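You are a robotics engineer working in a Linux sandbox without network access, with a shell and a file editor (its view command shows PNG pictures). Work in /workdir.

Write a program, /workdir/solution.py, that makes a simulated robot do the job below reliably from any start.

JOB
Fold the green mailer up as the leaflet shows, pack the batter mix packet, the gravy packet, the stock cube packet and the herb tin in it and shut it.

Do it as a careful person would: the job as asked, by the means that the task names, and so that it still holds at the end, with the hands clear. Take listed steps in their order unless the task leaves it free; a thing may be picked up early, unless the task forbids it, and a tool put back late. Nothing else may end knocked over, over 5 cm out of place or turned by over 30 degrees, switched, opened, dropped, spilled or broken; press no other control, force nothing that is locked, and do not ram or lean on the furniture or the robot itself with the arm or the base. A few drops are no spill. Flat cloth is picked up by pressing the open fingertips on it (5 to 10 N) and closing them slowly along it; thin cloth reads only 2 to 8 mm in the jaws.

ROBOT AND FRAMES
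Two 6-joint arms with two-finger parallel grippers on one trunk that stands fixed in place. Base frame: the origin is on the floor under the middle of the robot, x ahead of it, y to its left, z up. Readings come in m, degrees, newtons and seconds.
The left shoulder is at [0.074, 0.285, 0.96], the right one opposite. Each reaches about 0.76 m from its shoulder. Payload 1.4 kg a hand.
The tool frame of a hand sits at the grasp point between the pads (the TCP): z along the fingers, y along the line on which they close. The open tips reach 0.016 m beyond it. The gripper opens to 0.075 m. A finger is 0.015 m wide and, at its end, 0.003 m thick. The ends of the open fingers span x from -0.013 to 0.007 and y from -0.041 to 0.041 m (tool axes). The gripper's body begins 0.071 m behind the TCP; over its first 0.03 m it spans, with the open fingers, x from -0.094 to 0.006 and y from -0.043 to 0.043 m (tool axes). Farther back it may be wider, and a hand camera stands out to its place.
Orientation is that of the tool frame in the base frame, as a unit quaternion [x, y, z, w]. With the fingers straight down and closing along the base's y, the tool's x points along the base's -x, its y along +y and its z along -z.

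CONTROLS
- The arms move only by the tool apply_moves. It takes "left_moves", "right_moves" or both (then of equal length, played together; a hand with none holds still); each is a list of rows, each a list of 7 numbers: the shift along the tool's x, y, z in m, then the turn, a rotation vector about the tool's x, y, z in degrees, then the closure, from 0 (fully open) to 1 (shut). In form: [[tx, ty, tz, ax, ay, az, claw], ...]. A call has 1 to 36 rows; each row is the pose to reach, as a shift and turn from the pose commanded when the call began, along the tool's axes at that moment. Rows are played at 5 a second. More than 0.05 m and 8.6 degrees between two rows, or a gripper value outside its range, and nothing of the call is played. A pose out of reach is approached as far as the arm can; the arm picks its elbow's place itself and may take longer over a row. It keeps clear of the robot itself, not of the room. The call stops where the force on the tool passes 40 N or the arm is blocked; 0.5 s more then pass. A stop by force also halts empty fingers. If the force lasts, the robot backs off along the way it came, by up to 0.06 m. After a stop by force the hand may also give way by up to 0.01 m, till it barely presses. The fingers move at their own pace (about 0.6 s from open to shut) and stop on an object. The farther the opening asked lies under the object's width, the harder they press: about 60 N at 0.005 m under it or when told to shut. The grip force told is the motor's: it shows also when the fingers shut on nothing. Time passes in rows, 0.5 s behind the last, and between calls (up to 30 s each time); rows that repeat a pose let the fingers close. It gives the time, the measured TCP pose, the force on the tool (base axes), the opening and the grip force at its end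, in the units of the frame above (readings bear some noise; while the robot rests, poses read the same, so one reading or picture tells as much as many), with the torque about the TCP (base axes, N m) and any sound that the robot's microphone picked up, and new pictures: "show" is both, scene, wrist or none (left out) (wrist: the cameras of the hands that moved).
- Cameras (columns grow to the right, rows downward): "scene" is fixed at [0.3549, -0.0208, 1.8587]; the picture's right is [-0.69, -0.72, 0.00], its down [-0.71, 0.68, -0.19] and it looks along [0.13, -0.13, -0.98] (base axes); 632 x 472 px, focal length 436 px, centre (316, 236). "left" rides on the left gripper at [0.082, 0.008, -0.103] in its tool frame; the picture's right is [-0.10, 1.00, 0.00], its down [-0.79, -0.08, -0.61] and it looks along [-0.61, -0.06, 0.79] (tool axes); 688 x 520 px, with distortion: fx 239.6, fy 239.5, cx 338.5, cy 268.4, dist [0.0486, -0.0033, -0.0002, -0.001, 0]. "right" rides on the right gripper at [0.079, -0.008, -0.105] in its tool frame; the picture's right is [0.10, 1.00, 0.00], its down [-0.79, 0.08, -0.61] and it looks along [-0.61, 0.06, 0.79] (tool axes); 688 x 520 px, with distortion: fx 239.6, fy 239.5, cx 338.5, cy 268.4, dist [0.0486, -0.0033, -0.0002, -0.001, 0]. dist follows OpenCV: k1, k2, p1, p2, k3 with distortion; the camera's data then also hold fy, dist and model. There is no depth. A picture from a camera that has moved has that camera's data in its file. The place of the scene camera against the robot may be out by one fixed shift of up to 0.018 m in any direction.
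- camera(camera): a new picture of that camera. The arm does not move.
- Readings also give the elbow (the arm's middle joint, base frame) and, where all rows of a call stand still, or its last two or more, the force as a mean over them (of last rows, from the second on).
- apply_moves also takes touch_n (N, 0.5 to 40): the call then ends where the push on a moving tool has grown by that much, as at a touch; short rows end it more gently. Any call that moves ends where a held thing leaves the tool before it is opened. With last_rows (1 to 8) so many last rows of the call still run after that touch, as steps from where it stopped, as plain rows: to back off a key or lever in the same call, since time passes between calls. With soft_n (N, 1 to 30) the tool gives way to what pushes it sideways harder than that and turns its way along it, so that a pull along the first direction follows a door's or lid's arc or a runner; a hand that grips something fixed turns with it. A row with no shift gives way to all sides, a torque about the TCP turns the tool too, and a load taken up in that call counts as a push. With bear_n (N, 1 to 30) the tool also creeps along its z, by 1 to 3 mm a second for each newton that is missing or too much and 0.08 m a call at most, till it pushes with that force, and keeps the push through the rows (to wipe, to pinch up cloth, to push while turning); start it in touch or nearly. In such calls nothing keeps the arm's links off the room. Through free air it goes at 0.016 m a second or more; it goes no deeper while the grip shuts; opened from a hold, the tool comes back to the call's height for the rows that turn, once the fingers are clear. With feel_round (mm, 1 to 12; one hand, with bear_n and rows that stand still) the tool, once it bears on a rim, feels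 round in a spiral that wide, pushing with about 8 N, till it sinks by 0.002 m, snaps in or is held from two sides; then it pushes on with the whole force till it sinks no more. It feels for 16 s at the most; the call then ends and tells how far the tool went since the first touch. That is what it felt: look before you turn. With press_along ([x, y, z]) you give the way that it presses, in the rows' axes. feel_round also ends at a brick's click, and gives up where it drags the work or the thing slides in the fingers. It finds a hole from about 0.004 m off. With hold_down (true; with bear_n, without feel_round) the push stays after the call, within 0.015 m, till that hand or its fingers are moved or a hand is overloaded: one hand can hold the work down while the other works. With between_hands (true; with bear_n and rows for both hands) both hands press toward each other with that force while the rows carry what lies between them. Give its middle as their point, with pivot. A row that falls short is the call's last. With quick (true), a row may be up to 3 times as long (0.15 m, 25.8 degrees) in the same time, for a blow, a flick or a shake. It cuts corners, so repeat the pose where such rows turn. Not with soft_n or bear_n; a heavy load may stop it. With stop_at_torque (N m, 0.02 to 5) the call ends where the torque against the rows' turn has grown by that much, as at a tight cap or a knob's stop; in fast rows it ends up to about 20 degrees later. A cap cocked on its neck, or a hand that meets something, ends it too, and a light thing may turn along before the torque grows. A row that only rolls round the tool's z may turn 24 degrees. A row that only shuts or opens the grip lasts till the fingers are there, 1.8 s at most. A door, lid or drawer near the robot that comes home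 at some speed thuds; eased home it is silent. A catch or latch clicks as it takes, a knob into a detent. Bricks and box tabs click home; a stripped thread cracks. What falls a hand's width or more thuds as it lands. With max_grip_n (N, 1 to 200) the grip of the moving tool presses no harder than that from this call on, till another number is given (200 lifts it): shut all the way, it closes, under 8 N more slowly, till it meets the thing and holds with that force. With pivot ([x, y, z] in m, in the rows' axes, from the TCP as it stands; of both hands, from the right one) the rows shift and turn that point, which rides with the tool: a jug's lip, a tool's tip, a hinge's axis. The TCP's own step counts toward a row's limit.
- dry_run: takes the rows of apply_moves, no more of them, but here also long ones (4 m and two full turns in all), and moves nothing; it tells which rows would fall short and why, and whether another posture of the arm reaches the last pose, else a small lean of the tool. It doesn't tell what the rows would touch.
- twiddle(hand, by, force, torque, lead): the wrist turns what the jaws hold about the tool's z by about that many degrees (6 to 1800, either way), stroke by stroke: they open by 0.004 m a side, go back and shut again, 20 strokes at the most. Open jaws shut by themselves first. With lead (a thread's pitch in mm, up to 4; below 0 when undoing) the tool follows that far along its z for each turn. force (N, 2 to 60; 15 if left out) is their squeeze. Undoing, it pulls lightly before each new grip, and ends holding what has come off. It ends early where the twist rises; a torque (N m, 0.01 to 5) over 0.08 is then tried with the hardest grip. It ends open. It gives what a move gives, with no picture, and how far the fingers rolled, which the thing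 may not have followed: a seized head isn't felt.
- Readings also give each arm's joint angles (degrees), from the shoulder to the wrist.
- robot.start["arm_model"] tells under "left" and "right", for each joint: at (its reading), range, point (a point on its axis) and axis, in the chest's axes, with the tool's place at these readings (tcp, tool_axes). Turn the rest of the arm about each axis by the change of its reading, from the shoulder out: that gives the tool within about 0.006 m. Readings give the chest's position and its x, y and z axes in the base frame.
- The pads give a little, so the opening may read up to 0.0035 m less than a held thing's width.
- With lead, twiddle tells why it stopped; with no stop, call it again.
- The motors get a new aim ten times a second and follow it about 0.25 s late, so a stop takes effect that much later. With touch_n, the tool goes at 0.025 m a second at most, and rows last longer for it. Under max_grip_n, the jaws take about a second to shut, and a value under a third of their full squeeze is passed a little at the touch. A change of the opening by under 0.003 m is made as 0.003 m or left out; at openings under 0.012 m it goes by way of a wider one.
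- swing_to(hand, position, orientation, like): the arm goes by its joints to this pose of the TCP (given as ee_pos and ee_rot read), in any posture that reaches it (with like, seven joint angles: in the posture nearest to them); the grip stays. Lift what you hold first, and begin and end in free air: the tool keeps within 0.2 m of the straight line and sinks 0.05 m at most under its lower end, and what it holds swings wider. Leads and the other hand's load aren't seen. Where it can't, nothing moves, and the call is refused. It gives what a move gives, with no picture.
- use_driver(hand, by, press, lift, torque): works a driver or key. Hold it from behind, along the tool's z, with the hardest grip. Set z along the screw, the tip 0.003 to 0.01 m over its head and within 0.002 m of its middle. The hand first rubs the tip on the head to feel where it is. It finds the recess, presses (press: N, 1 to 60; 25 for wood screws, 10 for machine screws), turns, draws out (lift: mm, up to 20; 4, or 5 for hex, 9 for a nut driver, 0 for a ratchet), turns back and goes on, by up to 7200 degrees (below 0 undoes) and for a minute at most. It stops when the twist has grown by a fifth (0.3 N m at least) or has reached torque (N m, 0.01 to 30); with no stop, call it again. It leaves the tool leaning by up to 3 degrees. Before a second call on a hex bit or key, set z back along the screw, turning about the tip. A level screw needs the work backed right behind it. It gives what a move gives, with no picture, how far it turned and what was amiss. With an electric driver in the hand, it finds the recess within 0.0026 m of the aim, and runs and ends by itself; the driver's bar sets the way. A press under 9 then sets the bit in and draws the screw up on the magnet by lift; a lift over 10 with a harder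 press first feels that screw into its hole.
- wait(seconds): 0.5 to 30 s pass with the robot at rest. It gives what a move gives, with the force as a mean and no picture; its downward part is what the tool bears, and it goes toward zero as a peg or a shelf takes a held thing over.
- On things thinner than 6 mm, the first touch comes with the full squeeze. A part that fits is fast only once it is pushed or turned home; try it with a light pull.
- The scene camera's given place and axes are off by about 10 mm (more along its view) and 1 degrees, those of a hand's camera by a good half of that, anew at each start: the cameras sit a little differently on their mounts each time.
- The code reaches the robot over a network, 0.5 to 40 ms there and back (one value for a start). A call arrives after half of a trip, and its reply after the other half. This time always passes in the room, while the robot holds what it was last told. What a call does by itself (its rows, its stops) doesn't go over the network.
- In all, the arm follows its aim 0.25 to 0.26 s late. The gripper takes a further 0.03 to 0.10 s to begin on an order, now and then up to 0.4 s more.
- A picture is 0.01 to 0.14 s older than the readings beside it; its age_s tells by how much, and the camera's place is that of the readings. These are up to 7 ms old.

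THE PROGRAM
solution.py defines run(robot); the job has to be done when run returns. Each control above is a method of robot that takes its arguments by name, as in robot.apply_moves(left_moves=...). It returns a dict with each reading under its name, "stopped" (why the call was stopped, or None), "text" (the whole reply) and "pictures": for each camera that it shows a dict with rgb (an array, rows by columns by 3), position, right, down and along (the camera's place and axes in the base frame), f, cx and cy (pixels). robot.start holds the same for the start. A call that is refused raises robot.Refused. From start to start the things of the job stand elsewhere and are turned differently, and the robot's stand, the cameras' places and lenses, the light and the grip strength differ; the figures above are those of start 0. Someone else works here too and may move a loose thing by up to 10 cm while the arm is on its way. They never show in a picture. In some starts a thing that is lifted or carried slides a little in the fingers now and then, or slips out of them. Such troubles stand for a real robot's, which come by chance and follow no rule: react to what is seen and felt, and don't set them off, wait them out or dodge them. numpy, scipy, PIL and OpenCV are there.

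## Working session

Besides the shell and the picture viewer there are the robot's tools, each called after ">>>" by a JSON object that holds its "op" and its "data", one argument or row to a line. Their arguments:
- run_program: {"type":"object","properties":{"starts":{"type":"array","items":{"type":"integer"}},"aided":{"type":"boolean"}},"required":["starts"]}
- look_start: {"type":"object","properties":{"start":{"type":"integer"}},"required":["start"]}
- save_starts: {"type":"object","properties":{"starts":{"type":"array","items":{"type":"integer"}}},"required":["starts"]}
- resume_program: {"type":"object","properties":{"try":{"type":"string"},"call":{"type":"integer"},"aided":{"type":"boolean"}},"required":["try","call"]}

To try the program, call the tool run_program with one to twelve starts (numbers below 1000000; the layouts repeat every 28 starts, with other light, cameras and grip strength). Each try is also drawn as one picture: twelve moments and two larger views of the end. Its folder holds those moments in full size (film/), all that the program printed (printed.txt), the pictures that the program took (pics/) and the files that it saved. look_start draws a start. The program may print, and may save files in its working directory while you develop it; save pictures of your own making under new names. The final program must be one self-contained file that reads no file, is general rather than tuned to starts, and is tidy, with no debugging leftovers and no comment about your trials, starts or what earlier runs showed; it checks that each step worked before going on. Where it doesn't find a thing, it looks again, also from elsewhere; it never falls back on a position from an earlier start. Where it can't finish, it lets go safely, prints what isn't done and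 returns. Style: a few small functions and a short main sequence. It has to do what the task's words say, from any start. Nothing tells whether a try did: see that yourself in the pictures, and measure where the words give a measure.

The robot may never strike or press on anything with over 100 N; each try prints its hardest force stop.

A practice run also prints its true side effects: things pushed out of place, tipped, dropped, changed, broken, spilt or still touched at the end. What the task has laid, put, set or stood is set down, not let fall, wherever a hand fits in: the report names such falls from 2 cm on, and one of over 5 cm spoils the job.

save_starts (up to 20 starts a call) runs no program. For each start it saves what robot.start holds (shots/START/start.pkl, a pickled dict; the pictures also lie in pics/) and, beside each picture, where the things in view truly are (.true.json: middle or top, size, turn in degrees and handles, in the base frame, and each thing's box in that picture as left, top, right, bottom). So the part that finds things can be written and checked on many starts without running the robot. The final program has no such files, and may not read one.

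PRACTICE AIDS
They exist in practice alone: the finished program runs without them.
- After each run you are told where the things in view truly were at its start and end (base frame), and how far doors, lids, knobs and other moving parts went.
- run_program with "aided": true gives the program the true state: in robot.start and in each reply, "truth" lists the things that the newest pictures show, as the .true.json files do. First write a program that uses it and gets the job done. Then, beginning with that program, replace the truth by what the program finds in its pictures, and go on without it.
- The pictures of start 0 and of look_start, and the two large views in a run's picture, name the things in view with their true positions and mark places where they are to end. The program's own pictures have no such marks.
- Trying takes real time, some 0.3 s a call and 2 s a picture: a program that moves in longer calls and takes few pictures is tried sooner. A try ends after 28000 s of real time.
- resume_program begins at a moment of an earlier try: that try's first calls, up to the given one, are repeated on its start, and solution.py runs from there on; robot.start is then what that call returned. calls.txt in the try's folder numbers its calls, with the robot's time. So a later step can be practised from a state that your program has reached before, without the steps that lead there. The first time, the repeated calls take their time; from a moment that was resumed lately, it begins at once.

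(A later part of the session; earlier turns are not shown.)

```bash
cd /workdir; cat runs/091_start21/log.txt | cut -c1-220
```

```text
#5 LOOK slr 0.93 at(410 89 -103) err(-4 -3 -2)
#10 LOOK slr 0.93 at(412 87 -103) err(-2 -5 -2)
#15 LOOK slr 0.94 at(416 85 -103) err(2 -7 -2)
== #15 STEP fold the front and back walls t=24 real=26
== #15 slide_blank 0 t=24 real=26
#20 LOOK slr 0.92 at(418 85 -103) err(4 -7 -2)
#21 slide_blank l(-190 85 12) e(0 -3 -3) F(-1 0 1) g0 r(192 -89 15) e(2 -1 0) F(0 1 1) g0 
#24 slide_blank l(-191 88 3) e(-1 0 3) F(0 -2 6) g0 r(190 -88 2) e(0 0 2) F(-1 0 5) g0 
#28 slide_blank l(-175 77 3) e(-9 13 3) F(-4 6 6) g0 r(191 -84 2) e(25 -20 2) F(4 -6 7) g0 
#35 slide_blank l(-261 -29 2) e(1 0 2) F(1 5 7) g0 r(107 -83 3) e(17 -5 3) F(7 0 6) g0 M+(-82 -34 14 t0) 
#36 slide_blank l(-273 -23 3) e(2 -3 0) F(1 -2 0) g0 r(108 -83 4) e(3 5 1) F(-2 2 1) g0 
#37 slide_blank l(-281 -15 60) e(-2 4 0) F(-1 1 0) g0 r(112 -86 57) e(3 3 -3) F(0 0 -1) g0 
#42 LOOK slr 0.96 at(381 165 -88) err(6 -7 -1)
== #42 fold_front 0 t=55 real=70
== #42 pinch_up front 0 t=55 real=70
#44 LOOK l 0.88 d(-1 0 0) err(6 -7 -1)
#45 pinch_up l(-41 -143 16) e(-1 -2 -2) F(0 1 1) g73 
#48 pinch_up l(-41 -142 -2) e(-1 -1 -2) F(0 -1 1) g73 
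#51 pinch_up l(-43 -137 -1) e(-3 -11 -1) F(-1 -4 3) g73 
#52 pinch_up l(-40 -124 2) e(0 2 2) F(-1 -3 6) g73 M+(1 6 0 t0) 
#53 pinch_up l(-41 -70 3) e(-1 0 1) F(-1 1 21) g72 
#54 grip l(-41 -71 3) e(-1 -1 1) F(-1 -3 24) g69
#55 pinch_up l(-39 -47 0) e(1 9 -2) F(0 -3 16) g52 M+(0 3 0 t0) F=12 
#56 grip l(-39 -55 6) e(1 0 4) F(1 -2 22) g73
#57 pinch_up l(-39 -55 72) e(1 0 0) F(1 2 -1) g75 M+(-1 -2 0 t0) 
#62 LOOK slr 0.96 at(388 164 -89) err(5 -8 -2) F~13/12
#64 LOOK r 0.85 d(2 1 -1) err(5 -8 -2)
#66 press_on<raise_front r(39 29 13) e(-1 -1 0) F(2 -2 0) g0 
#69 press_on<raise_front r(37 33 8) e(-3 3 5) F(3 -2 7) g0 
#70 press_on<raise_front r(39 28 0) e(-1 -2 -3) F(2 1 20) g0 
#72 LOOK l 0.94 d(-1 -1 0) err(5 -9 -2)
#74 raise_front l(-28 -138 3) e(1 2 0) F(1 0 1) g75 
#75 raise_front l(-25 -127 1) e(4 4 -2) F(0 -7 2) g75 
#89 raise_front l(-30 -23 26) e(0 -3 -3) F(0 -2 0) g75 M+(-1 3 -1 t0) F=14 
#91 raise_front l(-28 -92 98) e(0 1 -3) F(-1 0 0) g75 
#98 LOOK slr 0.96 at(391 164 -90) err(5 -9 -2) F~16/14
== #98 fold_front 1 t=144 real=188
#100 LOOK r 0.86 d(2 1 -1) err(5 -8 -2)
#102 press_on<raise_front r(39 29 11) e(-1 -1 -2) F(1 -3 1) g0 
#105 press_on<raise_front r(37 31 8) e(-3 1 5) F(3 -1 7) g0 
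#106 press_on<raise_front r(39 27 1) e(-1 -3 -2) F(4 -2 23) g0 
#108 LOOK l 0.94 d(1 -1 0) err(5 -9 -2)
#110 raise_front l(-27 -137 6) e(2 2 -1) F(1 0 1) g75 
#111 raise_front l(-26 -126 5) e(3 3 -1) F(2 -6 2) g75 
#125 raise_front l(-30 -21 25) e(0 -2 -3) F(0 -2 -1) g75 M+(-3 6 -3 t0) F=20 
#127 raise_front l(-29 -91 98) e(0 2 -3) F(-1 0 -1) g75 
#134 LOOK slr 0.96 at(397 167 -92) err(5 -9 -1) F~21/20
== #134 fold_front 2 t=196 real=261
#136 LOOK r 0.86 d(1 1 -1) err(5 -9 -1)
#138 press_on<raise_front r(41 27 10) e(1 -3 -3) F(2 -2 1) g0 
#141 press_on<raise_front r(38 32 7) e(-2 2 4) F(3 -1 6) g0 
#142 press_on<raise_front r(40 28 1) e(0 -2 -2) F(1 -1 21) g0 
#144 LOOK l 0.94 d(1 -1 0) err(6 -9 -2)
#146 raise_front l(-28 -135 13) e(1 2 0) F(0 0 1) g75 
#147 raise_front l(-27 -125 14) e(2 3 1) F(0 -6 1) g75 
#159 raise_front l(-30 -13 23) e(0 5 -3) F(0 -6 12) g75 M+(-1 3 -1 t0) F=159 LFe=-69 RFe=-69 
#161 raise_front l(-29 -93 100) e(-1 0 -1) F(0 0 -1) g75 F=91 LFe=-38 RFe=-38 
#168 LOOK slr 0.80 at(401 169 -93) err(6 -9 -1) F~86/91 LFe~-1/-38 RFe~0/-38
== #168 raise_back 0 t=245 real=335
== #168 lift_lid 0 t=245 real=335
== #168 pinch_up left wing 0 t=245 real=335
#170 LOOK l 0.96 d(1 -2 -4) err(6 -9 -1)
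#171 pinch_up l(-160 204 14) e(3 -4 -4) F(0 0 1) g64 
#174 pinch_up l(-162 208 2) e(0 0 2) F(1 -5 8) g64 
#177 pinch_up l(-157 209 2) e(-10 1 2) F(-3 1 6) g64 
#178 pinch_up l(-147 212 2) e(0 4 2) F(-4 3 6) g64 M+(2 0 -1 t0) 
#179 pinch_up l(-100 211 2) e(-2 3 0) F(0 2 15) g64 
#180 grip l(-99 210 1) e(-1 2 0) F(-1 2 14) g55
#181 pinch_up l(-88 208 7) e(0 0 5) F(-2 0 19) g51 LW=52 
#182 grip l(-94 208 14) e(-6 0 12) F(-4 1 21) g73 LW=23
#183 pinch_up l(-92 205 64) e(-4 -3 -8) F(0 0 -1) g75 M+(0 -2 0 t0) 
#188 LOOK slr 0.81 at(399 166 -94) err(6 -9 -1) LFe~-1/-38 LW~22/23 RFe~-0/-38
#190 LOOK r 0.79 d(3 2 -2) err(6 -9 -1)
#192 press_on<hold_floor r(84 -23 12) e(-1 2 -1) F(2 -1 1) g0 
#195 press_on<hold_floor r(82 -23 7) e(-3 2 4) F(2 -1 13) g0 
#196 press_on<hold_floor r(87 -28 2) e(2 -3 -1) F(1 -1 22) g0 
#198 LOOK l 0.95 d(-2 -4 0) err(8 -9 -2)
#199 lift_lid l(-165 166 17) e(0 -4 -5) F(0 -2 1) g74 
#202 lift_lid l(-161 176 4) e(-1 1 0) F(1 -1 1) g74 
#205 lift_lid l(-111 211 2) e(-3 -1 -2) F(0 -3 1) g75 LW=28 
#209 lift_lid l(-110 126 139) e(-5 0 4) F(-6 6 0) g75 B=56 Lid=10 LW=51 IK!2
#211 lift_lid l(-190 184 49) e(-5 2 -3) F(2 -2 1) g74 B=25 Lid=0 LW=27 IK!2
#218 LOOK slr 0.76 at(399 166 -95) err(6 -9 -2) B~25/25 LFe~-1/-38 RFe~-0/-38
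#220 LOOK r 0.86 d(2 1 -1) err(6 -9 -2)
#222 press_on<hold_floor r(86 -23 12) e(1 2 -1) F(2 -3 1) g0 
#225 press_on<hold_floor r(84 -24 7) e(-1 1 4) F(2 -1 7) g0 
#226 press_on<hold_floor r(89 -29 1) e(4 -4 -2) F(4 -1 24) g0 
#228 LOOK l 0.90 d(0 -4 -2) err(10 -8 -2)
#231 raise_back l(-83 189 15) e(-5 4 -2) F(-2 3 -2) g0 M+(1 3 -1 t0) B=22 LW=49 IK!4
#236 push l(-73 46 133) e(5 6 13) F(-4 6 2) g0 M+(-3 -7 3 t0) Lid=2 LW=28 
#238 push l(-79 152 90) e(-1 1 2) F(-1 0 0) g0 B=60 
#240 withdraw<raise_back r(81 -25 86) e(-5 4 8) F(-1 0 0) g0 M+(1 -2 1 t0) 
#241 travel<approach r(184 -26 72) e(2 -1 -4) F(-2 2 -1) g0 M+(2 -2 0 t0) 
#242 LOOK r 0.73 d(-4 -1 1) err(11 -9 -2)
#244 press_on<raise_back r(162 -26 12) e(2 -1 -1) F(1 -1 1) g0 
#247 press_on<raise_back r(159 -25 5) e(-1 0 2) F(1 0 5) g0 
#248 press_on<raise_back r(162 -26 1) e(2 -1 -2) F(0 1 21) g0 
#253 push l(-77 -26 84) e(1 -2 3) F(-2 3 0) g0 M+(-2 -9 3 t0) Lid=5 
#255 push l(-78 116 107) e(0 -1 -4) F(1 -3 0) g0 B=71 Lid=1 
#256 raise_back l(-190 118 127) e(-2 1 -5) F(-1 0 0) g0 
#263 LOOK slr 0.78 at(382 168 -89) err(6 -8 -2) B~71/71 LFe~-1/-38 RFe~0/-38
== #263 STEP fold the ears in t=381 real=531
== #263 fold_flaps right 0 t=381 real=531
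#265 LOOK l 0.83 d(1 0 0) err(6 -8 -2)
#268 grip_front l(-79 -63 40) e(1 3 -1) F(0 0 0) g38 
#269 grip l(-80 -63 40) e(0 3 -1) F(0 0 2) g3 M+(0 2 -1 t0)
#270 grip_front l(-80 -65 40) e(0 2 -2) F(-1 0 7) g3 F=88 
#272 LOOK r 0.75 d(3 1 0) err(5 -5 -1)
#273 fold_flap r(153 -116 20) e(12 -16 -4) F(4 -3 5) g0 M+(-1 2 1 t0) RFe=-54 
#281 fold_flap r(70 -43 25) e(1 -1 -1) F(1 -2 1) g0 B=69 RFe=-39 
#283 fold_flap r(127 -30 23) e(3 -2 -4) F(-2 1 0) g0 
#284 fold_flap r(152 -27 96) e(1 0 -4) F(0 -1 -1) g0 
#286 LOOK r 0.96 d(-3 -8 0) err(9 -11 -2)
#287 fold_flap r(141 106 20) e(1 -5 -4) F(0 -4 1) g0 
#295 fold_flap r(72 53 33) e(3 3 2) F(2 -2 1) g0 B=59 RBe=150 
#297 fold_flap r(128 46 36) e(4 9 0) F(1 -1 0) g0 RBe=86 
#298 fold_flap r(153 28 105) e(-2 5 1) F(-1 2 0) g0 
#306 LOOK slr 0.84 at(385 168 -89) err(5 -9 -1) LFe~-2/-38 RFe~-0/-39 RBe~87/86
== #306 fold_flaps right 1 t=444 real=654
#308 LOOK l 0.76 d(1 1 0) err(5 -8 -2)
#310 grip_front l(-79 -67 41) e(1 1 0) F(1 -1 1) g38 
#311 grip l(-79 -67 41) e(1 1 0) F(0 0 1) g3
#312 grip_front l(-80 -67 40) e(0 0 -1) F(1 -1 9) g3 
#314 LOOK r 0.73 d(3 0 0) err(6 -5 -2)
#315 fold_flap r(155 -115 23) e(14 -15 -2) F(4 -3 5) g0 RFe=-51 
#323 fold_flap r(68 -43 27) e(1 1 0) F(1 -1 0) g0 RFe=-39 
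#325 fold_flap r(128 -28 23) e(4 0 -3) F(-1 2 -1) g0 
#326 fold_flap r(152 -26 95) e(1 2 -4) F(0 -1 -1) g0 
#334 LOOK slr 0.85 at(387 169 -89) err(6 -9 -1) LFe~-1/-37 RFe~-2/-39
== #334 fold_flaps right 2 t=483 real=728
#336 LOOK l 0.80 d(0 0 0) err(6 -9 -1)
#338 grip_front l(-79 -67 41) e(1 0 -1) F(0 1 2) g38 
#339 grip l(-79 -66 41) e(1 1 0) F(-1 0 1) g3
#340 grip_front l(-81 -67 40) e(-1 1 -1) F(-1 1 8) g3 
#342 LOOK r 0.73 d(4 1 0) err(4 -4 -1)
#343 fold_flap r(140 -124 34) e(1 -23 9) F(2 -3 2) g0 M+(-1 2 -1 t0) LFe=-36 RFe=-56 
#351 fold_flap r(62 -41 27) e(-5 5 1) F(0 2 0) g0 RFe=160 
#353 fold_flap r(127 -30 23) e(3 -3 -4) F(-1 2 0) g0 RFe=93 
#354 fold_flap r(152 -26 97) e(0 1 -3) F(0 0 0) g0 
#362 LOOK slr 0.86 at(388 169 -90) err(6 -9 -2) LFe~-1/-36 RFe~95/92
== #362 fold_flaps left 0 t=522 real=804
#364 LOOK r 0.92 d(2 1 -1) err(6 -9 -2)
#366 grip_front r(72 -67 41) e(-2 1 -1) F(0 0 0) g38 
#367 grip r(71 -66 41) e(-3 1 -1) F(0 -1 4) g2
#368 grip_front r(74 -68 38) e(0 0 -3) F(1 -2 9) g2 
#370 LOOK l 0.86 d(-1 -2 0) err(8 -10 -2)
#371 fold_flap l(-138 -111 24) e(2 -10 -1) F(-3 -1 2) g0 LFe=-32 
#379 fold_flap l(-67 -39 28) e(2 2 2) F(-1 2 0) g0 LFe=155 
#381 fold_flap l(-122 -27 27) e(2 0 0) F(1 -1 1) g0 LFe=90 
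#382 fold_flap l(-130 -25 106) e(4 2 0) F(0 -1 0) g0 
#384 LOOK l 0.94 d(2 -1 -1) err(9 -8 -2)
#385 fold_flap l(-140 118 23) e(0 -2 -1) F(1 -1 1) g0 
#394 fold_flap l(-74 57 33) e(-5 1 0) F(-1 -1 1) g0 B=57 LBe=149 
#396 fold_flap l(-128 48 40) e(-4 4 -1) F(1 0 1) g0 LBe=86 
#397 fold_flap l(-151 21 106) e(-3 1 -3) F(1 0 -1) g0 
#405 LOOK slr 0.95 at(389 169 -89) err(7 -10 -2) LFe~89/89 LBe~86/86
== #405 STEP fold the side walls t=576 real=921
== #405 fold_side right 0 t=576 real=921
#407 LOOK r 0.94 d(2 0 -1) err(7 -10 -2)
#409 grip_front r(73 -67 43) e(-1 0 1) F(0 0 0) g38 
#410 grip r(71 -67 43) e(-3 1 1) F(0 0 1) g3 M+(-1 3 1 t0)
#411 grip_front r(73 -66 41) e(-1 1 0) F(0 -1 8) g3 
#413 LOOK l 0.88 d(-1 -2 1) err(7 -12 -2)
#416 hold_back_upright l(-109 50 49) e(-1 3 2) F(0 -1 0) g34 
#417 grip l(-107 51 49) e(1 4 2) F(0 -1 1) g3 LBe=89
#421 hold_back_upright l(-107 20 25) e(1 -6 -4) F(1 1 3) g3 LW=25 
#422 hold_back_upright l(-106 17 24) e(2 -8 -6) F(0 -3 14) g2 
#425 withdraw<fold_side r(66 -66 121) e(-6 5 4) F(0 0 0) g30 B=90 
#427 LOOK r 0.96 d(-1 -1 1) err(9 -14 -2)
#428 lift_side_edge r(259 -12 11) e(1 -2 -3) F(0 0 0) g0 
#431 lift_side_edge r(259 -11 0) e(1 -1 0) F(1 -2 4) g0 
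#432 lift_side_edge r(239 -12 2) e(-7 -2 1) F(6 -3 1) g0 l(-105 15 23) e(3 -9 -7) F(-2 -4 16) g2 
#433 lift_side_edge r(182 -10 67) e(-14 0 1) F(1 2 0) g0 l(-106 15 22) e(3 -9 -8) F(-2 -3 13) g2 M+(-3 -2 -1 t0) LBe=91 LW=23 RO=7 RT=59 RI=12 
#434 lift_side_edge r(269 -13 32) e(-1 -3 -3) F(-1 2 -1) g0 l(-107 15 22) e(1 -9 -8) F(1 -3 13) g2 RT=29 RI=3 
#436 LOOK sr 0.91 at(390 169 -91) err(8 -13 -3) B~91/92 RO~-0/7 RT~33/29
#438 roll_side r(257 -13 8) e(-1 -1 -1) F(-1 -1 1) g0 
#450 roll_side r(118 -15 66) e(6 -3 -8) F(1 0 -1) g0 M+(-12 -3 -1 t0) LFe=97 LBe=95 RBe=89 RO=70 
#457 roll_side r(100 11 72) e(-3 23 45) F(12 -5 25) g32 M+(-3 -1 -1 t0) RFe=100 RBe=99 RW=-3 RO=91 RT=63 RI=-0 
#458 roll_side r(87 12 74) e(-17 24 42) F(4 -3 13) g0 RFe=96 RBe=95 
#459 grip r(96 12 74) e(-8 24 42) F(5 -1 14) g18
#460 seat_side r(97 14 75) e(-8 24 37) F(3 -1 13) g18 
#461 grip r(89 14 76) e(-16 24 38) F(2 -1 7) g0 RFe=93 RBe=92 RT=60 RI=3
#462 seat_side r(89 14 74) e(-16 24 52) F(3 -4 20) g0 
#463 withdraw<seat_side r(89 14 73) e(-16 24 51) F(4 -4 20) g0 RT=63 
#465 withdraw<seat_side r(111 -5 88) e(6 5 -9) F(0 1 0) g38 RBe=90 RT=50 
#466 travel<approach r(119 -7 146) e(3 -2 -2) F(2 -2 -1) g38 RT=42 
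#467 LOOK r 0.80 d(19 7 -1) err(6 -9 -2)
#469 press_on<seat_side r(104 -7 79) e(2 -2 -1) F(0 0 1) g38 
#472 press_on<seat_side r(102 -6 73) e(0 -1 3) F(1 0 13) g38 RT=59 RI=7 
#473 press_on<seat_side r(104 -8 68) e(2 -3 -2) F(1 1 23) g38 RT=67 RI=3 
#475 withdraw<seat_side r(100 -3 145) e(-2 2 0) F(0 0 0) g38 RT=46 
#476 withdraw<fold_side l(-93 23 24) e(-5 -4 -7) F(-2 0 1) g2 M+(3 1 0 t0) RT=37 
#478 withdraw<fold_side l(-91 35 109) e(-3 8 4) F(-1 0 -1) g30 LFe=89 LBe=86 RBe=86 RO=51 
#479 travel<stand_back l(-172 -13 168) e(-2 -3 -2) F(0 0 0) g0 Lid=-1 
#483 LOOK slr 0.86 at(387 183 -92) err(7 -11 -2) RO~45/51 RT~0/37 RI~78/3
== #483 fold_side right 1 t=683 real=1157
#484 travel<approach r(73 -69 115) e(-1 0 -2) F(2 -1 1) g38 M+(-3 -1 -1 t0) RO=70 RT=60 RI=9 
#485 LOOK r 0.70 d(1 3 0) err(8 -14 -1)
#487 grip_front r(49 -62 73) e(-25 6 32) F(2 -3 12) g38 M+(-2 1 0 t0) F=85 B=75 RFe=138 RBe=121 RO=93 RI=28 
#488 grip r(44 -53 74) e(-30 15 32) F(2 -1 9) g0 M+(-2 8 2 t0) RI=30
#489 grip_front r(47 -53 71) e(-27 14 30) F(2 -1 12) g0 B=77 RT=57 RI=33 
#490 travel<approach l(-108 8 109) e(0 0 0) F(0 2 -1) g34 RBe=124 RI=36 
#491 LOOK l 0.82 d(6 -5 0) err(5 -13 -2)
#494 hold_back_upright l(-110 36 39) e(-2 4 1) F(0 -1 1) g34 
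#495 grip l(-108 39 40) e(1 7 3) F(1 -1 1) g3 LBe=89 RFe=129
#499 hold_back_upright l(-107 34 36) e(2 8 6) F(1 1 10) g3 RFe=144 RI=38 
#500 hold_back_upright l(-108 32 35) e(0 6 5) F(1 -6 20) g2 F=56 RFe=75 RO=62 RT=53 RI=25 
#503 withdraw<fold_side r(75 -71 121) e(-4 3 4) F(0 0 0) g30 M+(4 9 4 t0) F=58 B=84 LBe=85 RFe=82 RI=20 
#510 roll_side r(260 -11 7) e(2 1 -2) F(0 1 1) g0 M+(3 5 2 t0) LBe=83 RO=14 RT=14 RI=15 
#522 roll_side r(120 -11 68) e(8 1 -6) F(2 0 -1) g0 M+(-6 -10 -5 t1) LBe=88 RFe=85 RBe=88 RO=80 RT=21 RI=18 
#529 roll_side r(77 -5 76) e(-27 6 49) F(8 -11 24) g33 M+(-30 -9 -6 t0) LBe=100 RFe=109 RBe=148 RO=93 RT=41 RI=30 
#530 roll_side r(64 -5 79) e(-40 7 47) F(2 -5 12) g0 RFe=107 RBe=101 RT=44 
#531 grip r(72 -4 78) e(-32 8 46) F(3 -4 12) g18 RBe=110
#532 seat_side r(72 -4 79) e(-33 6 41) F(1 -4 11) g18 
#533 grip r(68 -4 80) e(-37 6 42) F(-1 -3 8) g1 RFe=104 RBe=90 RO=89 RT=46
#534 seat_side r(65 -4 77) e(-40 6 55) F(1 -6 17) g1 RFe=109 RBe=102 RO=91 
#535 withdraw<seat_side r(65 -4 77) e(-40 6 55) F(2 -7 17) g1 
#537 withdraw<seat_side r(106 -11 94) e(1 -1 -3) F(1 0 -1) g38 RFe=93 RBe=88 RO=73 RT=28 RI=21 
#538 travel<approach r(118 -8 144) e(2 -3 -4) F(3 -3 -1) g38 RT=24 
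#539 LOOK r 0.61 d(26 31 -3) err(-12 -18 -2)
#542 press_on<seat_side r(100 -5 82) e(-2 0 2) F(0 0 1) g38 RO=48 
#545 press_on<seat_side r(107 -8 64) e(5 -3 -6) F(0 0 1) g38 
#546 press_on<seat_side r(134 -21 27) e(32 -16 -43) F(0 0 1) g38 RO=26 RI=19 
#547 withdraw<seat_side r(115 -10 44) e(13 -5 -26) F(0 1 -1) g38 RO=39 
#548 withdraw<seat_side r(98 2 143) e(-4 7 -2) F(1 0 -1) g38 B=86 
#549 withdraw<fold_side l(-100 52 35) e(-15 13 5) F(-2 -1 3) g2 M+(3 -1 -1 t0) 
#551 withdraw<fold_side l(-93 47 112) e(-7 8 7) F(0 -1 -1) g30 LBe=86 
#556 LOOK slr 0.90 at(392 218 -96) err(9 -12 -1) B~70/74 RO~42/39 RT~-20/22 RI~58/19
== #556 fold_side right 2 t=775 real=1323
#557 travel<approach r(77 -89 102) e(3 -4 -10) F(2 0 0) g38 F=62 
#558 LOOK r 0.96 d(1 -1 -2) err(9 -12 -2)
#560 grip_front r(72 -87 38) e(-2 -2 2) F(-1 1 1) g38 
#561 grip r(71 -87 39) e(-3 -2 2) F(0 0 1) g3
#562 grip_front r(72 -66 42) e(-2 2 0) F(1 -1 7) g3 M+(0 3 1 t0) F=87 B=70 
#564 LOOK l 0.88 d(-1 -4 1) err(10 -14 -3)
#567 hold_back_upright l(-108 38 42) e(0 1 1) F(0 -2 1) g34 
#568 grip l(-105 41 43) e(2 4 2) F(1 -4 6) g3 LBe=89
#572 hold_back_upright l(-107 24 27) e(1 -2 -3) F(0 2 3) g3 LW=21 
#573 hold_back_upright l(-107 21 25) e(1 -5 -5) F(1 -3 15) g2 
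#576 withdraw<fold_side r(67 -67 120) e(-5 5 4) F(1 0 0) g30 F=77 B=91 RFe=88 
#583 roll_side r(259 -11 9) e(1 1 0) F(0 1 1) g0 RO=16 RT=14 RI=15 
#595 roll_side r(122 -14 57) e(10 -2 -17) F(2 1 -2) g0 M+(-3 -5 -4 t0) LBe=92 RO=73 RT=21 RI=17 
#602 roll_side r(85 -2 42) e(-19 10 14) F(8 -1 6) g59 M+(-17 -3 0 t0) LBe=96 RFe=92 RBe=90 RW=1 RO=90 RT=38 RI=99 
   !#603 stopped stopped in row 4 (right hand): the held thing left the tool; the commanded pose is now the measured one
#604 roll_side r(82 -1 48) e(-22 11 16) F(1 0 3) g22 M+(3 1 0 t0) RFe=89 RI=113 
#605 roll_side r(83 -1 47) e(-21 11 15) F(0 1 2) g17 RT=44 RI=116 
#606 roll_side r(85 -1 47) e(-19 11 15) F(-3 1 2) g10 RT=50 RI=124 
#607 grip r(84 -1 47) e(-20 11 15) F(1 0 2) g18 RT=44 RI=118
#608 seat_side r(85 0 48) e(-20 10 10) F(-4 1 0) g18 
#609 grip r(85 0 48) e(-20 10 10) F(-4 2 0) g13 RT=47 RI=122
#610 seat_side r(86 1 45) e(-19 11 23) F(-2 -2 10) g11 RT=52 
#611 withdraw<seat_side r(86 1 44) e(-19 11 22) F(-2 -1 10) g11 
#613 withdraw<seat_side r(97 -7 98) e(-8 3 1) F(0 0 0) g38 RO=52 RT=25 RI=74 
#614 travel<approach r(119 -8 141) e(4 -3 -7) F(2 -2 -1) g38 RI=72 
#615 LOOK r 0.49 d(0 0 0) err(14 -32 1)
#617 LOOK sr 0.80 at(393 240 -100) err(10 -8 -2) B~88/91 LBe~86/95 RO~45/52 RT~-2/24 RI~91/72
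#620 press_on<seat_side r(102 -4 79) e(0 1 -1) F(3 -2 0) g38 RBe=88 RO=48 RT=29 RI=83 
#623 press_on<seat_side r(96 -4 74) e(-6 1 4) F(-3 0 10) g38 RFe=93 RO=52 RI=87 
#624 press_on<seat_side r(99 -7 68) e(-3 -2 -2) F(-1 2 19) g38 
#626 withdraw<seat_side r(96 -2 150) e(-6 3 5) F(5 -1 0) g38 RT=24 RI=72 
#629 withdraw<fold_side l(-91 31 107) e(-4 4 2) F(0 -1 -1) g30 LFe=87 LBe=86 
#630 travel<stand_back l(-167 -14 167) e(3 -4 -3) F(0 -1 0) g0 RO=50 IK!3
#634 LOOK slr 0.87 at(392 237 -100) err(9 -11 -2)
== #634 fold_side right 3 t=879 real=1507
#636 LOOK r 0.81 d(1 -1 -1) err(9 -11 -2)
#638 grip_front r(72 -79 41) e(-2 -3 1) F(0 0 1) g38 B=71 RO=42 
#639 grip r(71 -78 42) e(-3 -1 2) F(-1 0 0) g3 F=75
#640 grip_front r(72 -70 41) e(-2 -3 -1) F(3 -1 8) g3 F=87 
#642 LOOK l 0.88 d(-2 -2 1) err(14 -13 -3)
#645 hold_back_upright l(-108 36 40) e(0 0 -1) F(1 -2 0) g34 
#646 grip l(-106 40 42) e(2 3 1) F(2 -5 6) g3 LBe=89
#650 hold_back_upright l(-107 23 29) e(0 -3 -1) F(1 -1 6) g3 
#651 hold_back_upright l(-106 20 26) e(2 -5 -3) F(1 -4 18) g2 
#654 withdraw<fold_side r(64 -70 122) e(-8 1 5) F(1 0 0) g30 M+(3 4 3 t0) F=78 B=90 LBe=87 
#661 roll_side r(259 -13 6) e(1 -1 -3) F(0 0 2) g0 M+(1 3 2 t0) LW=19 RO=12 RT=13 RI=32 
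#673 roll_side r(124 -12 60) e(12 0 -13) F(0 0 -3) g0 M+(-5 -7 -5 t1) LBe=90 LW=21 RO=75 RT=16 RI=35 
#680 roll_side r(82 -8 58) e(-21 4 31) F(3 -3 12) g51 M+(-2 -2 -2 t0) RFe=118 RBe=102 RW=-1 RO=91 RT=22 RI=85 
#681 roll_side r(81 -8 60) e(-23 4 28) F(4 0 6) g47 RFe=116 RBe=112 RT=11 RI=98 
#682 roll_side r(83 -8 60) e(-21 4 28) F(4 -1 7) g44 RFe=113 RT=6 RI=105 
#683 roll_side r(85 -7 59) e(-19 5 27) F(5 -1 6) g38 RFe=110 RT=-1 RI=115 
#684 roll_side r(88 -8 59) e(-16 4 27) F(7 -2 7) g32 RFe=105 RBe=109 RT=-9 RI=127 
#685 grip r(95 -9 51) e(-9 3 19) F(0 0 3) g18 LBe=92 RFe=90 RBe=90 RT=30
#686 seat_side r(96 -7 52) e(-9 3 14) F(-1 0 1) g18 
#687 grip r(96 -7 52) e(-9 3 14) F(1 -1 2) g16 RI=130
#688 seat_side r(97 -5 39) e(-8 5 17) F(-1 -1 8) g16 RT=39 RI=127 
#689 withdraw<seat_side r(97 -5 38) e(-8 5 16) F(0 -1 6) g14 RT=42 
#691 withdraw<seat_side r(99 -9 98) e(-6 1 1) F(0 1 0) g37 RO=60 RT=16 RI=82 
#692 travel<approach r(119 -6 146) e(4 -1 -1) F(4 -1 -1) g37 RT=6 RI=58 
#693 LOOK r 0.52 d(0 0 0) err(14 -18 0)
#695 LOOK sr 0.83 at(392 242 -102) err(10 -11 -2) B~87/92 RO~39/60 RT~2/6 RI~60/58
#697 press_on<seat_side r(102 -5 78) e(0 0 -2) F(1 0 0) g37 RO=39 
#700 press_on<seat_side r(105 -6 65) e(3 -1 -5) F(0 0 2) g37 
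#701 press_on<seat_side r(111 -2 57) e(9 3 -13) F(-1 2 17) g37 RFe=83 
#703 withdraw<seat_side r(93 2 152) e(-9 7 7) F(3 -1 1) g37 B=92 
#706 withdraw<fold_side l(-103 33 107) e(-2 6 1) F(-1 0 -2) g30 LFe=83 LBe=86 
#711 LOOK slr 0.88 at(392 241 -102) err(11 -12 -2)
EXC Unfinished("fold side didn't work") [('run', 1524), ('fold_side_walls', 1321)]
```

```bash
cd /workdir; grep -n "^def " dev/ops.py; sed -n '/^def edge_lift(/,/^def [a-z_0-9]*(/p;/^def roll3(/,/^def [a-z_0-9]*(/p' dev/ops.py | cut -c1-260
```

```text
2:def hd(a): return np.array([cosd(a),sind(a),0])
34:def pinch(b,h,A,d,roll,rot,N=14,grip=8,xl=0):
38:def reframe(b,o=None,yaw=None):
42:def goto(b,h,P,R,claw=None,tag='goto'):
45:def hold(b,h,P,R,N=16):
48:def release(b,h,d=(0,0,90)):
50:def guard(f):
56:def raise_wall(b,h,A,d,roll,rot,N=14,grip=8,xl=0,tries=3):
63:def back_wall(b,top=143):
84:def front_wall(b,top=139,X=-30):
98:def slerp(Ra,Rb,f): return Ra@rv(f*Rot.from_matrix(Ra.T@Rb).as_rotvec(degrees=True))
99:def onp(n,x,y,off,ang):
101:def angs(b): return {**getattr(b,'A0',{}),**{v:b.truth[k]['now'] for k,v in SHORT.items() if k in b.truth},**eval('dict(%s)'%os.environ.get('ANG',''))}
102:def base_hold(b,h,N=11):
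104:def ear(b,n,E1=142,rho=24,e=44):
113:def roll_path(s,phi0,Y=-14,l=46):
121:def side_wall(b,s):
127:def grip_front(b,h,F=84,N=6,X=60,tilt=25):
133:def let_go(b,h,up=90):
136:def carry(b,h,o,yaw=-90):
139:def back_ear(b,s):
147:def hold_back(b,B=87,N=7):
154:def roll2(s,I0,Y=-10,beta=24,P=3,Q=2.5):
163:def pinch2(b,h,E,d,roll,rot,N=16,grip=9,xl=0,over=5,leave=True,y=20,need=0):
176:def natural(b,h,P,roll=0,t0=0):
179:def slide(b,o,yaw=-90,sy=1):
191:def back_wall2(b,top=143):
210:def front_wall2(b,top=139,X=-30):
223:def edge_lift(b,s,holder,Y=-10,f=8,top=42):
231:def roll3(s,O0,Y=-12,beta=28):
240:def side_wall3(b,s,O0):
245:def roll4(s,O0,Y=-10,beta=33,l0=15):
257:def side_wall4(b,s,O0):
262:def press_ears(b,N=14):
270:def press_top(b,s,N=(8,14,20)):
275:def seat(b,s):
281:def edge_lift2(b,s,holder,Y=-10,f=8):
290:def roll5(s,T0,Y=-12,beta=28):
300:def side_wall5(b,s,T0):
305:def roll6(s,Y=-12,beta=28):
320:def side_wall6(b,s):
325:def wing_back(b,Y=102):
329:def wing(b,s,W1=155,d=45,u=70,back=18):
341:def tk(L,T,f=0,t=42,X=-35,off=-4):
343:def ld(L,f=0,r=65,X=55,off=-3):
345:def close_lid(b):
353:def tuck_in(b):
362:def lid_grip(b,top=55,X=-35):
371:def lid_down(b):
376:def tuck_in(b):
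385:def lid_take(b,L=48):
392:def tuck_in(b):
400:def tk2(L,T,f=0,t=42,X=35,off=-4,dz=0):
402:def hold_top(b,N=18,Y=25):
406:def shut2(b):
418:def shut3(b):
429:def tpt(L,T,t,X,off):
431:def twist(b,X=10):
441:def overtuck(b,X=10,top=150):
448:def lpt(L,r,X,off):
450:def straddle(b,X=25):
462:def fork(b,X=25,top=140):
def edge_lift(b,s,holder,Y=-10,f=8,top=42):
    h='left' if s<0 else 'right'; b.use(h,0); R=lean(90,90+90*s,10); X=np.array([s,1,1]); F0=b.F[holder].copy()
    goto(b,h,X*(262,Y,90),R,1); b.mv('over',**{h:(X*(260,Y,14),None,None)})
    b.mv('down',step=5,track=2,cap=1,**{h:[(X*(260,Y,0),None,None),(None,None,None,(0,0,-2))]}); z=b.tipm(h)[0][2]
    b.mv('in',step=4,fstep=2,**{h:[(X*(246,Y,z),None,None,X*(-2,0,-2)),(None,None,None,X*(-f,0,-1.5))],holder:[(None,None,None),(None,None,None,F0+X*(f*.6,0,0))]})
    x=s*b.tipm(h)[0][0]
    for A in((3,6,10),(15,20,25),(31,37,top)):
        b.mv(f'lift{A[-1]}',step=6,hold=0,fstep=3,**{h:[(X*(x-135*(1-cosd(a)),Y,z+135*sind(a)),None,None,X*(-np.interp(a,[15,40],[f,3]),0,np.interp(a,[0,10,40],[0,2.5,1]))) for a in A],holder:[(None,None,None,F0+X*(np.interp(a,[15,40],[f,3])*.6,0,0)) for a in 
def roll3(s,O0,Y=-12,beta=28):
def roll3(s,O0,Y=-12,beta=28):
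    n='RL'[s<0]; out=[]
    def pt(O,T,I,l,al,g,f=0):
        A={n+'O':O,n+'T':T,n+'I':I}; R,t=place(A)[n+'I']; Rt=rx(beta)@lean(90,90+90*s,al)
        out.append((R@[s*(180+l),Y,-2]+t-s*g/2*Rt[:,1],Rt,1-g/75,f*R[:,2],A))
    for O in np.linspace(O0,90,8): pt(O,16,10,np.interp(O,[30,70],[52,40]),np.interp(O,[30,90],[22,25]),np.interp(O,[45,90],[0,40]),np.interp(O,[O0,50],[0,2]))
    for T in np.linspace(30,100,6): pt(90,T,10,40,np.interp(T,[50,100],[24,15]),np.interp(T,[20,80],[50,66]),np.interp(T,[20,40],[5,4]))
    for I in np.linspace(25,88,5): pt(90,np.interp(I,[50,88],[100,92]),I,np.interp(I,[10,55],[40,52]),np.interp(I,[10,75],[15,0]),np.interp(I,[10,40,60,88],[66,60,44,16]),3)
    return out
def side_wall3(b,s,O0):
```

```bash
cd /workdir; grep -n "fold_side right 0" runs/091_start9/log.txt; sed -n '/fold_side right 0/,/fold_side right 1/p' runs/091_start9/log.txt | cut -c1-200; ls runs/091_start21 runs/091_start21/film
```

```text
132:== #321 fold_side right 0 t=453 real=707
== #321 fold_side right 0 t=453 real=707
#323 LOOK r 0.94 d(2 0 -1) err(5 -9 -1)
#325 grip_front r(73 -67 41) e(-1 1 0) F(0 -1 0) g38 
#326 grip r(71 -66 42) e(-3 1 0) F(1 -1 1) g2 M+(0 2 0 t0)
#327 grip_front r(73 -66 41) e(-1 1 -1) F(0 -1 7) g2 
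#329 LOOK l 0.94 d(-2 1 2) err(4 -12 -1)
#331 hold_back_upright l(-108 42 44) e(0 -4 -3) F(0 -1 0) g34 
#332 grip l(-106 45 45) e(2 -1 -1) F(0 -3 0) g3 LBe=89
#336 hold_back_upright l(-107 23 28) e(1 -3 -2) F(0 1 4) g3 B=82 
#337 hold_back_upright l(-106 20 26) e(3 -5 -4) F(0 -3 16) g2 
#342 LOOK r 0.96 d(0 -3 1) err(6 -11 -2)
#343 lift_side_edge r(257 -12 13) e(-1 -2 -1) F(-1 -1 2) g0 
#346 lift_side_edge r(257 -10 1) e(-1 0 1) F(0 1 7) g0 
#347 lift_side_edge r(240 -12 2) e(-6 -2 1) F(8 -2 3) g0 l(-103 18 25) e(4 -5 -5) F(-3 -2 15) g2 
#348 lift_side_edge r(186 -13 67) e(-11 -3 2) F(2 0 0) g0 l(-104 18 25) e(4 -5 -5) F(-2 -3 14) g2 M+(-2 -1 -1 t0) RO=2 RT=61 RI=14 
#349 lift_side_edge r(269 -12 32) e(-1 -2 -3) F(-2 2 -1) g0 l(-106 18 25) e(1 -5 -5) F(1 -1 13) g2 RT=30 RI=3 
#351 LOOK sr 0.84 at(383 178 -92) err(6 -10 -1) B~84/83 RO~-1/2 RT~35/30
#353 roll_side r(258 -12 9) e(0 0 0) F(-1 0 2) g0 
#365 roll_side r(124 -18 55) e(12 -6 -18) F(5 -1 -3) g0 M+(-24 -23 -11 t2) B=84 LFe=105 LBe=106 RW=6 RO=49 RT=35 
#372 roll_side r(112 3 32) e(8 15 5) F(7 -1 4) g34 M+(-51 -33 -7 t0) LFe=90 LBe=123 RW=-55 RO=47 RT=46 RI=8 
   !#373 the right forearm leant on something, up 
#373 roll_side r(110 -21 24) e(6 -9 -8) F(3 -2 1) g0 M+(-4 -16 -11 t0) LBe=131 RW=-71 RT=29 RI=3 
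#374 grip r(110 -21 24) e(6 -9 -8) F(3 -2 0) g18
#375 seat_side r(113 -21 27) e(8 -11 -11) F(1 -2 0) g18 
#376 grip r(113 -21 27) e(8 -11 -11) F(2 -1 -1) g0
#377 seat_side r(107 -17 22) e(2 -7 0) F(2 -1 0) g0 RW=-75 
   !#379 the right forearm leant on something, up 
#380 withdraw<seat_side r(110 -13 92) e(5 -3 -5) F(1 1 -1) g38 M+(-2 -5 -4 t0) B=82 LBe=134 RW=-72 
#381 travel<approach r(114 -5 145) e(-1 0 -3) F(-2 2 1) g38 RW=-33 
#382 LOOK r 0.06 d(0 0 0) err(53 -113 33)
#384 LOOK sr 0.19 0.85 at(337 281 -126) err(7 -10 -1) LBe~87/134 RW~-1/-33 RO~24/47 RT~-36/29 RI~69/3
   !#387 right hand out of reach, approached as f row 3 (row 3: the arm would meet the other arm; short by 0.005 m and 0.0 degrees)
   !#387 the left forearm leant on something, up  
   !#388 right hand out of reach, approached as f row 1 (row 1: the arm would meet the other arm; short by 0.027 m and 3.0 degrees)
   !#388 the left forearm leant on something, up  
   !#389 right hand out of reach, approached as f row 1 (row 1: the arm would meet the other arm; short by 0.021 m and 2.0 degrees)
   !#389 the left forearm leant on something, up  
#389 press_on<seat_side r(143 86 131) e(41 91 51) F(24 13 14) g38 M+(-6 -2 -1 t2) F=92 B=86 RW=-31 
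   !#390 right hand out of reach, approached as f row 1 (row 1: the arm would meet the other arm; short by 0.012 m and 5.0 degrees)
   !#390 the left forearm leant on something, up  
   !#391 the left forearm leant on something, up  
   !#392 the left forearm leant on something, up  
#394 press_on<seat_side r(141 78 109) e(39 83 39) F(17 3 15) g38 M+(-3 -1 0 t2) LBe=136 RW=-10 
   !#395 stopped stopped in row 4 (right hand): the force on the tool passed its limit at 49 N (the readings are from after the
#395 press_on<seat_side r(148 85 89) e(0 0 0) F(5 0 4) g38 M+(-2 -3 1 t2) B=84 
#398 withdraw<let_go l(-85 36 105) e(-3 5 5) F(0 -1 -2) g27 M+(-5 4 -3 t0) B=81 Tk=14 LBe=86 RW=-13 RO=18 
#399 withdraw<let_go r(148 85 90) e(0 0 0) F(0 0 0) g38 F=89 
#401 withdraw<let_go r(141 85 159) e(-7 0 -6) F(0 0 0) g63 B=78 RW=-24 
#406 LOOK slr 0.77 at(346 297 -128) err(8 -9 -1) Tk~-1/14 RW~-1/-24
== #406 fold_side right 1 t=566 real=948
runs/091_start21:
calls.txt
film
film.png
log.txt
pics
printed.txt
solution.py
st
v

runs/091_start21/film:
00_0s.png
01_32s.png
02_92s.png
03_141s.png
04_206s.png
05_297s.png
06_423s.png
07_509s.png
08_609s.png
09_720s.png
10_879s.png
11_978s.png
```

```bash
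cd /workdir; sed -n '147,153p;223,244p;270,324p' dev/ops.py | cut -c1-420
```

```text
def hold_back(b,B=87,N=7):
    h='left'; A=angs(b); b.use(h,0)
    def pose(B): return onp('LBe',-105-42,66.5+27,0,{'B':B,'LBe':A['LBe']}),rx(B-87)@lean(90,90,38)
    P,R=pose(A['B']); R=lean(90,90,38); goto(b,h,P-R[:,2]*50+[0,0,30],R,.55); b.mv('down',step=15,track=3,**{h:(P,R,None)})
    b.play({h:[(*b.cmd[h],1)]*6},'close',max_grip_n=8)
    b.mv('raise',step=5,track=2,verbose=True,**{h:[(pose(a)[0],None,None,(0,-2,-4)) for a in np.linspace(A['B'],B,3)[1:]]})
    b.mv('set',fstep=3,hold=3,max_grip_n=50,**{h:(None,None,None,(0,0,-N))})
def edge_lift(b,s,holder,Y=-10,f=8,top=42):
    h='left' if s<0 else 'right'; b.use(h,0); R=lean(90,90+90*s,10); X=np.array([s,1,1]); F0=b.F[holder].copy()
    goto(b,h,X*(262,Y,90),R,1); b.mv('over',**{h:(X*(260,Y,14),None,None)})
    b.mv('down',step=5,track=2,cap=1,**{h:[(X*(260,Y,0),None,None),(None,None,None,(0,0,-2))]}); z=b.tipm(h)[0][2]
    b.mv('in',step=4,fstep=2,**{h:[(X*(246,Y,z),None,None,X*(-2,0,-2)),(None,None,None,X*(-f,0,-1.5))],holder:[(None,None,None),(None,None,None,F0+X*(f*.6,0,0))]})
    x=s*b.tipm(h)[0][0]
    for A in((3,6,10),(15,20,25),(31,37,top)):
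        b.mv(f'lift{A[-1]}',step=6,hold=0,fstep=3,**{h:[(X*(x-135*(1-cosd(a)),Y,z+135*sind(a)),None,None,X*(-np.interp(a,[15,40],[f,3]),0,np.interp(a,[0,10,40],[0,2.5,1]))) for a in A],holder:[(None,None,None,F0+X*(np.interp(a,[15,40],[f,3])*.6,0,0)) for a in A]})
def roll3(s,O0,Y=-12,beta=28):
    n='RL'[s<0]; out=[]
    def pt(O,T,I,l,al,g,f=0):
        A={n+'O':O,n+'T':T,n+'I':I}; R,t=place(A)[n+'I']; Rt=rx(beta)@lean(90,90+90*s,al)
        out.append((R@[s*(180+l),Y,-2]+t-s*g/2*Rt[:,1],Rt,1-g/75,f*R[:,2],A))
    for O in np.linspace(O0,90,8): pt(O,16,10,np.interp(O,[30,70],[52,40]),np.interp(O,[30,90],[22,25]),np.interp(O,[45,90],[0,40]),np.interp(O,[O0,50],[0,2]))
    for T in np.linspace(30,100,6): pt(90,T,10,40,np.interp(T,[50,100],[24,15]),np.interp(T,[20,80],[50,66]),np.interp(T,[20,40],[5,4]))
    for I in np.linspace(25,88,5): pt(90,np.interp(I,[50,88],[100,92]),I,np.interp(I,[10,55],[40,52]),np.interp(I,[10,75],[15,0]),np.interp(I,[10,40,60,88],[66,60,44,16]),3)
    return out
def side_wall3(b,s,O0):
    h='left' if s<0 else 'right'; W=[w[:4] for w in roll3(s,O0)]; P,R=W[0][:2]; b.use(h,0)
    b.mv('under',step=6,turn=5,track=3,fstep=3,hold=0,max_grip_n=15,**{h:W[0]})
    for a,c in((0,4),(4,8),(8,10),(10,12),(12,14),(14,15),(15,16),(16,17),(17,18),(18,19)): b.mv(f'roll{c}',step=10,turn=8,track=2,hold=0,**{h:W[a:c]})
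    b.play({h:[(*b.cmd[h],1)]*8},'squeeze',max_grip_n=25)
def press_top(b,s,N=(8,14,20)):
    h='left' if s<0 else 'right'; X=np.array([s,1,1]); R=lean(180,180,15) if s>0 else lean(180,0,20)
    b.mv('up',step=15,**{h:(X*(104,-22,100),rx(20)@lean(90),None)}); b.mv('turn',turn=8,**{h:(X*(104,-12,105),R,.5)}); b.both('p0')
    b.mv('down',step=6,track=2,cap=1,**{h:[(X*(102,-8,80),None,None),(X*(102,-8,70),None,None),(None,None,None,(0,0,-3))]}); b.both(f'p1{s}')
    for f in N: b.mv(f'press{f}',fstep=3,hold=2,keep=True,**{h:(None,None,None,(0,0,-f))})
def seat(b,s):
    h='left' if s<0 else 'right'; X=np.array([s,1,1]); R=rx(26)@lean(90)
    b.mv('loose',hold=2,**{h:(None,None,1-18/75,(0,0,0))})
    b.mv('up',step=10,track=2,**{h:(X*(105,-10,36),R,None)})
    b.mv('seat',step=2,hold=2,max_grip_n=8,**{h:[(None,None,1),(X*(105,-10,22),None,1)]})
    b.mv('open',hold=2,**{h:(None,None,.5)})
def edge_lift2(b,s,holder,Y=-10,f=8):
    h='left' if s<0 else 'right'; b.use(h,0); R=lean(90,90+90*s,10); X=np.array([s,1,1]); F0=b.F[holder].copy()
    goto(b,h,X*(262,Y,90),R,1); b.mv('over',**{h:(X*(260,Y,14),None,None)})
    b.mv('down',step=5,track=2,cap=1,**{h:[(X*(260,Y,0),None,None),(None,None,None,(0,0,-2))]}); z=b.tipm(h)[0][2]
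    b.mv('in',step=4,fstep=2,**{h:[(X*(246,Y,z),None,None,X*(-2,0,-2)),(None,None,None,X*(-f,0,-1.5))],holder:[(None,None,None),(None,None,None,F0+X*(f*.6,0,0))]})
    x=s*b.tipm(h)[0][0]
    for W in(((1,8,f,.7),(2,16,f,1.5),(4,26,f,2)),((8,37,f,1),(14,47,f,0)),((22,55,7,-1),(31,61,6,-1.5)),((42,65,5,-2),)*4):
        b.mv(f'lift{W[-1][0]}',step=6,hold=0,fstep=3,**{h:[(X*(x-dx,Y,z+dz),lean(90,90+90*s,10+dx/4),None,X*(-fx,0,fz)) for dx,dz,fx,fz in W],holder:[(None,None,None,F0+X*(w[2]*.6,0,0)) for w in W]})
    b.mv('off',step=10,fstep=5,**{h:[(b.aim[h][0]+X*(15,0,-20),None,None,(0,0,0)),(X*(262,Y,30),None,None)],holder:(None,None,None,F0)})
def roll5(s,T0,Y=-12,beta=28):
    n='RL'[s<0]; out=[]
    def pt(O,T,I,l,al,g,f=0):
        A={n+'O':O,n+'T':T,n+'I':I}; R,t=place(A)[n+'I']; Rt=rx(beta*min(1,O/60))@lean(90,90+90*s,al)
        return (R@[s*(180+l),Y,-2]+t-s*g/2*Rt[:,1],Rt,1-g/75,f*R[:,2])
    out.append([pt(O,np.interp(O,[0,30],[T0,max(T0,35)]),np.interp(O,[0,15],[0,9]),42,np.interp(O,[0,70],[40,24]),0,np.interp(O,[0,20],[0,2.5])) for O in (0,10,20,30,45)])
    out.append([pt(O,max(T0,35),8,40,24,np.interp(O,[45,90],[0,40]),2.5) for O in (60,75,90)])
    out.append([pt(90,T,10,40,np.interp(T,[50,100],[24,15]),np.interp(T,[20,80],[50,66]),4) for T in (45,60,75,90)])
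    out.append([pt(90,90,I,np.interp(I,[10,55],[40,52]),np.interp(I,[10,75],[15,0]),np.interp(I,[10,40,60,88],[66,60,44,16]),3) for I in (25,40,55,70,88)])
    return out
def side_wall5(b,s,T0):
    h='left' if s<0 else 'right'; W=roll5(s,T0); b.use(h,0); P,R=W[0][0][:2]; X=np.array([s,1,1])
    b.mv('pre',step=12,track=3,**{h:[(X*(262,P[1],max(8,P[2]-8)),R,1),(X*(240,P[1],max(8,P[2]-8)),R,1)]},max_grip_n=15)
    for i,w in enumerate(W): b.mv(f'roll{i}',step=10,turn=8,track=2,hold=0,**{h:w})
    b.mv('squeeze',hold=12,keep=False,max_grip_n=30,**{h:(None,None,1,(0,0,0))})
def roll6(s,Y=-12,beta=28):
    n='RL'[s<0]; out=[]
    def pt(O,T,I,l,al,g,f=0):
        A={n+'O':O,n+'T':T,n+'I':I}; R,t=place(A)[n+'I']; Rt=rx(beta)@lean(90,90+90*s,al)
        return (R@[s*(180+l),Y,-2]+t-s*g/2*Rt[:,1],Rt,1-g/75,f*R[:,2])
    def po(O,r,al,f):
        R,t=place({n+'O':O})[n+'O']; Rt=rx(beta*np.clip((O-30)/60,0,1))@lean(90,90+90*s,al)
        return (R@[s*(108+r),Y,-4]+t,Rt,1,f*R[:,2])
    out.append([po(3.5,125,42,0),po(5,92,42,0)])
    out.append([po(12,84,42,2),po(22,68,40,4),po(32,56,38,5)])
    out.append([po(O,54,np.interp(O,[30,90],[38,25]),4) for O in (45,60,75,90)])
    out.append([po(90,72,25,3),pt(90,35,8,25,24,30,4),pt(90,45,10,40,24,55,4)])
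    out.append([pt(90,T,10,40,np.interp(T,[50,100],[24,15]),np.interp(T,[20,80],[50,66]),4) for T in (58,72,86,100)])
    out.append([pt(90,np.interp(I,[50,88],[100,92]),I,np.interp(I,[10,55],[40,52]),np.interp(I,[10,75],[15,0]),np.interp(I,[10,40,60,88],[66,60,44,16]),3) for I in (25,40,55,70,88)])
    return out
def side_wall6(b,s):
    h='left' if s<0 else 'right'; W=roll6(s); b.use(h,0); P,R=W[0][0][:2]; X=np.array([s,1,1])
    b.mv('pre',step=12,track=3,**{h:(X*(258,P[1],9),R,1)},max_grip_n=15)
    for i,w in enumerate(W): b.mv(f'roll{i}',step=10,turn=8,track=2,hold=0,**{h:w})
    b.play({h:[(*b.cmd[h],1)]*8},'squeeze',max_grip_n=25)
```

```bash
cd /workdir; for r in 072 077 079 088 090; do ls runs/${r}_*/ | head -20 | tr '\n' ' '; wc -l runs/${r}_*/printed.txt runs/${r}_*/log.txt 2>/dev/null; done; ls runs | tr '\n' ' '
```

```text
calls.txt film film.png log.txt pics printed.txt s0_left.pkl s0_left.png s0_right.pkl s0_right.png s0_scene.pkl s0_scene.png s1_left.pkl s1_left.png s1_right.pkl s1_right.png s1_scene.pkl s1_scene.png s2_left.pkl s2_left.png     0 runs/072_start21/printed.txt
  139 runs/072_start21/log.txt
  139 total
calls.txt film film.png l0_left.pkl l0_left.png l0_right.pkl l0_right.png l0_scene.pkl l0_scene.png l1_left.pkl l1_left.png l1_right.pkl l1_right.png l1_scene.pkl l1_scene.png l2_left.pkl l2_left.png l2_right.pkl l2_right.png l2_scene.pkl    0 runs/077_start21/printed.txt
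  27 runs/077_start21/log.txt
  27 total
calls.txt film film.png l1_left.pkl l1_left.png l1_right.pkl l1_right.png l1_scene.pkl l1_scene.png l2_left.pkl l2_left.png l2_right.pkl l2_right.png l2_scene.pkl l2_scene.png l3_left.pkl l3_left.png l3_right.pkl l3_right.png l3_scene.pkl    0 runs/079_start21/printed.txt
  35 runs/079_start21/log.txt
  35 total
c5_left.pkl c5_left.png c5_right.pkl c5_right.png c5_scene.pkl c5_scene.png calls.txt film film.png log.txt pics printed.txt s0_left.pkl s0_left.png s0_right.pkl s0_right.png s0_scene.pkl s0_scene.png s1_left.pkl s1_left.png    0 runs/088_start21/printed.txt
  42 runs/088_start21/log.txt
  42 total
c5_left.pkl c5_left.png c5_right.pkl c5_right.png c5_scene.pkl c5_scene.png calls.txt film film.png log.txt pics printed.txt s1_left.pkl s1_left.png s1_right.pkl s1_right.png s1_scene.pkl s1_scene.png s2_left.pkl s2_left.png    0 runs/090_start21/printed.txt
  27 runs/090_start21/log.txt
  27 total
004_start10 005_start10 006_start10 007_start21 008_start21 009_start21 010_start21 011_start21 012_start21 013_start21 014_start21 015_start21 016_start21 017_start21 018_start21 019_start21 020_start21 021_start21 022_start21 023_start21 024_start21 025_start21 026_start21 027_start21 028_start21 029_start21 030_start21 031_start21 032_start21 033_start21 034_start21 035_start21 036_start21 037_start21 038_start21 039_start21 040_start21 041_start21 042_start21 043_start21 044_start21 045_start21 046_start21 047_start21 048_start1 048_start2 048_start3 048_start4 048_start5 048_start6 049_start21 050_start21 051_start21 052_start21 053_start21 054_start21 055_start21 056_start21 057_start21 058_start21 059_start21 060_start21 061_start21 062_start21 063_start21 064_start21 065_start21 066_start21 067_start21 068_start21 069_start21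 070_start21 071_start21 072_start21 073_start21 074_start21 075_start21 076_start21 077_start21 078_start21 079_start21 080_start0 080_start12 080_start2 080_start28 080_start3 080_start33 080_start5 080_start6 081_start21 082_start21 083_start21 084_start21 085_start21 086_start21 087_start21 088_start21 089_start21 090_start21 091_start12 091_start21 091_start7 091_start9 
```

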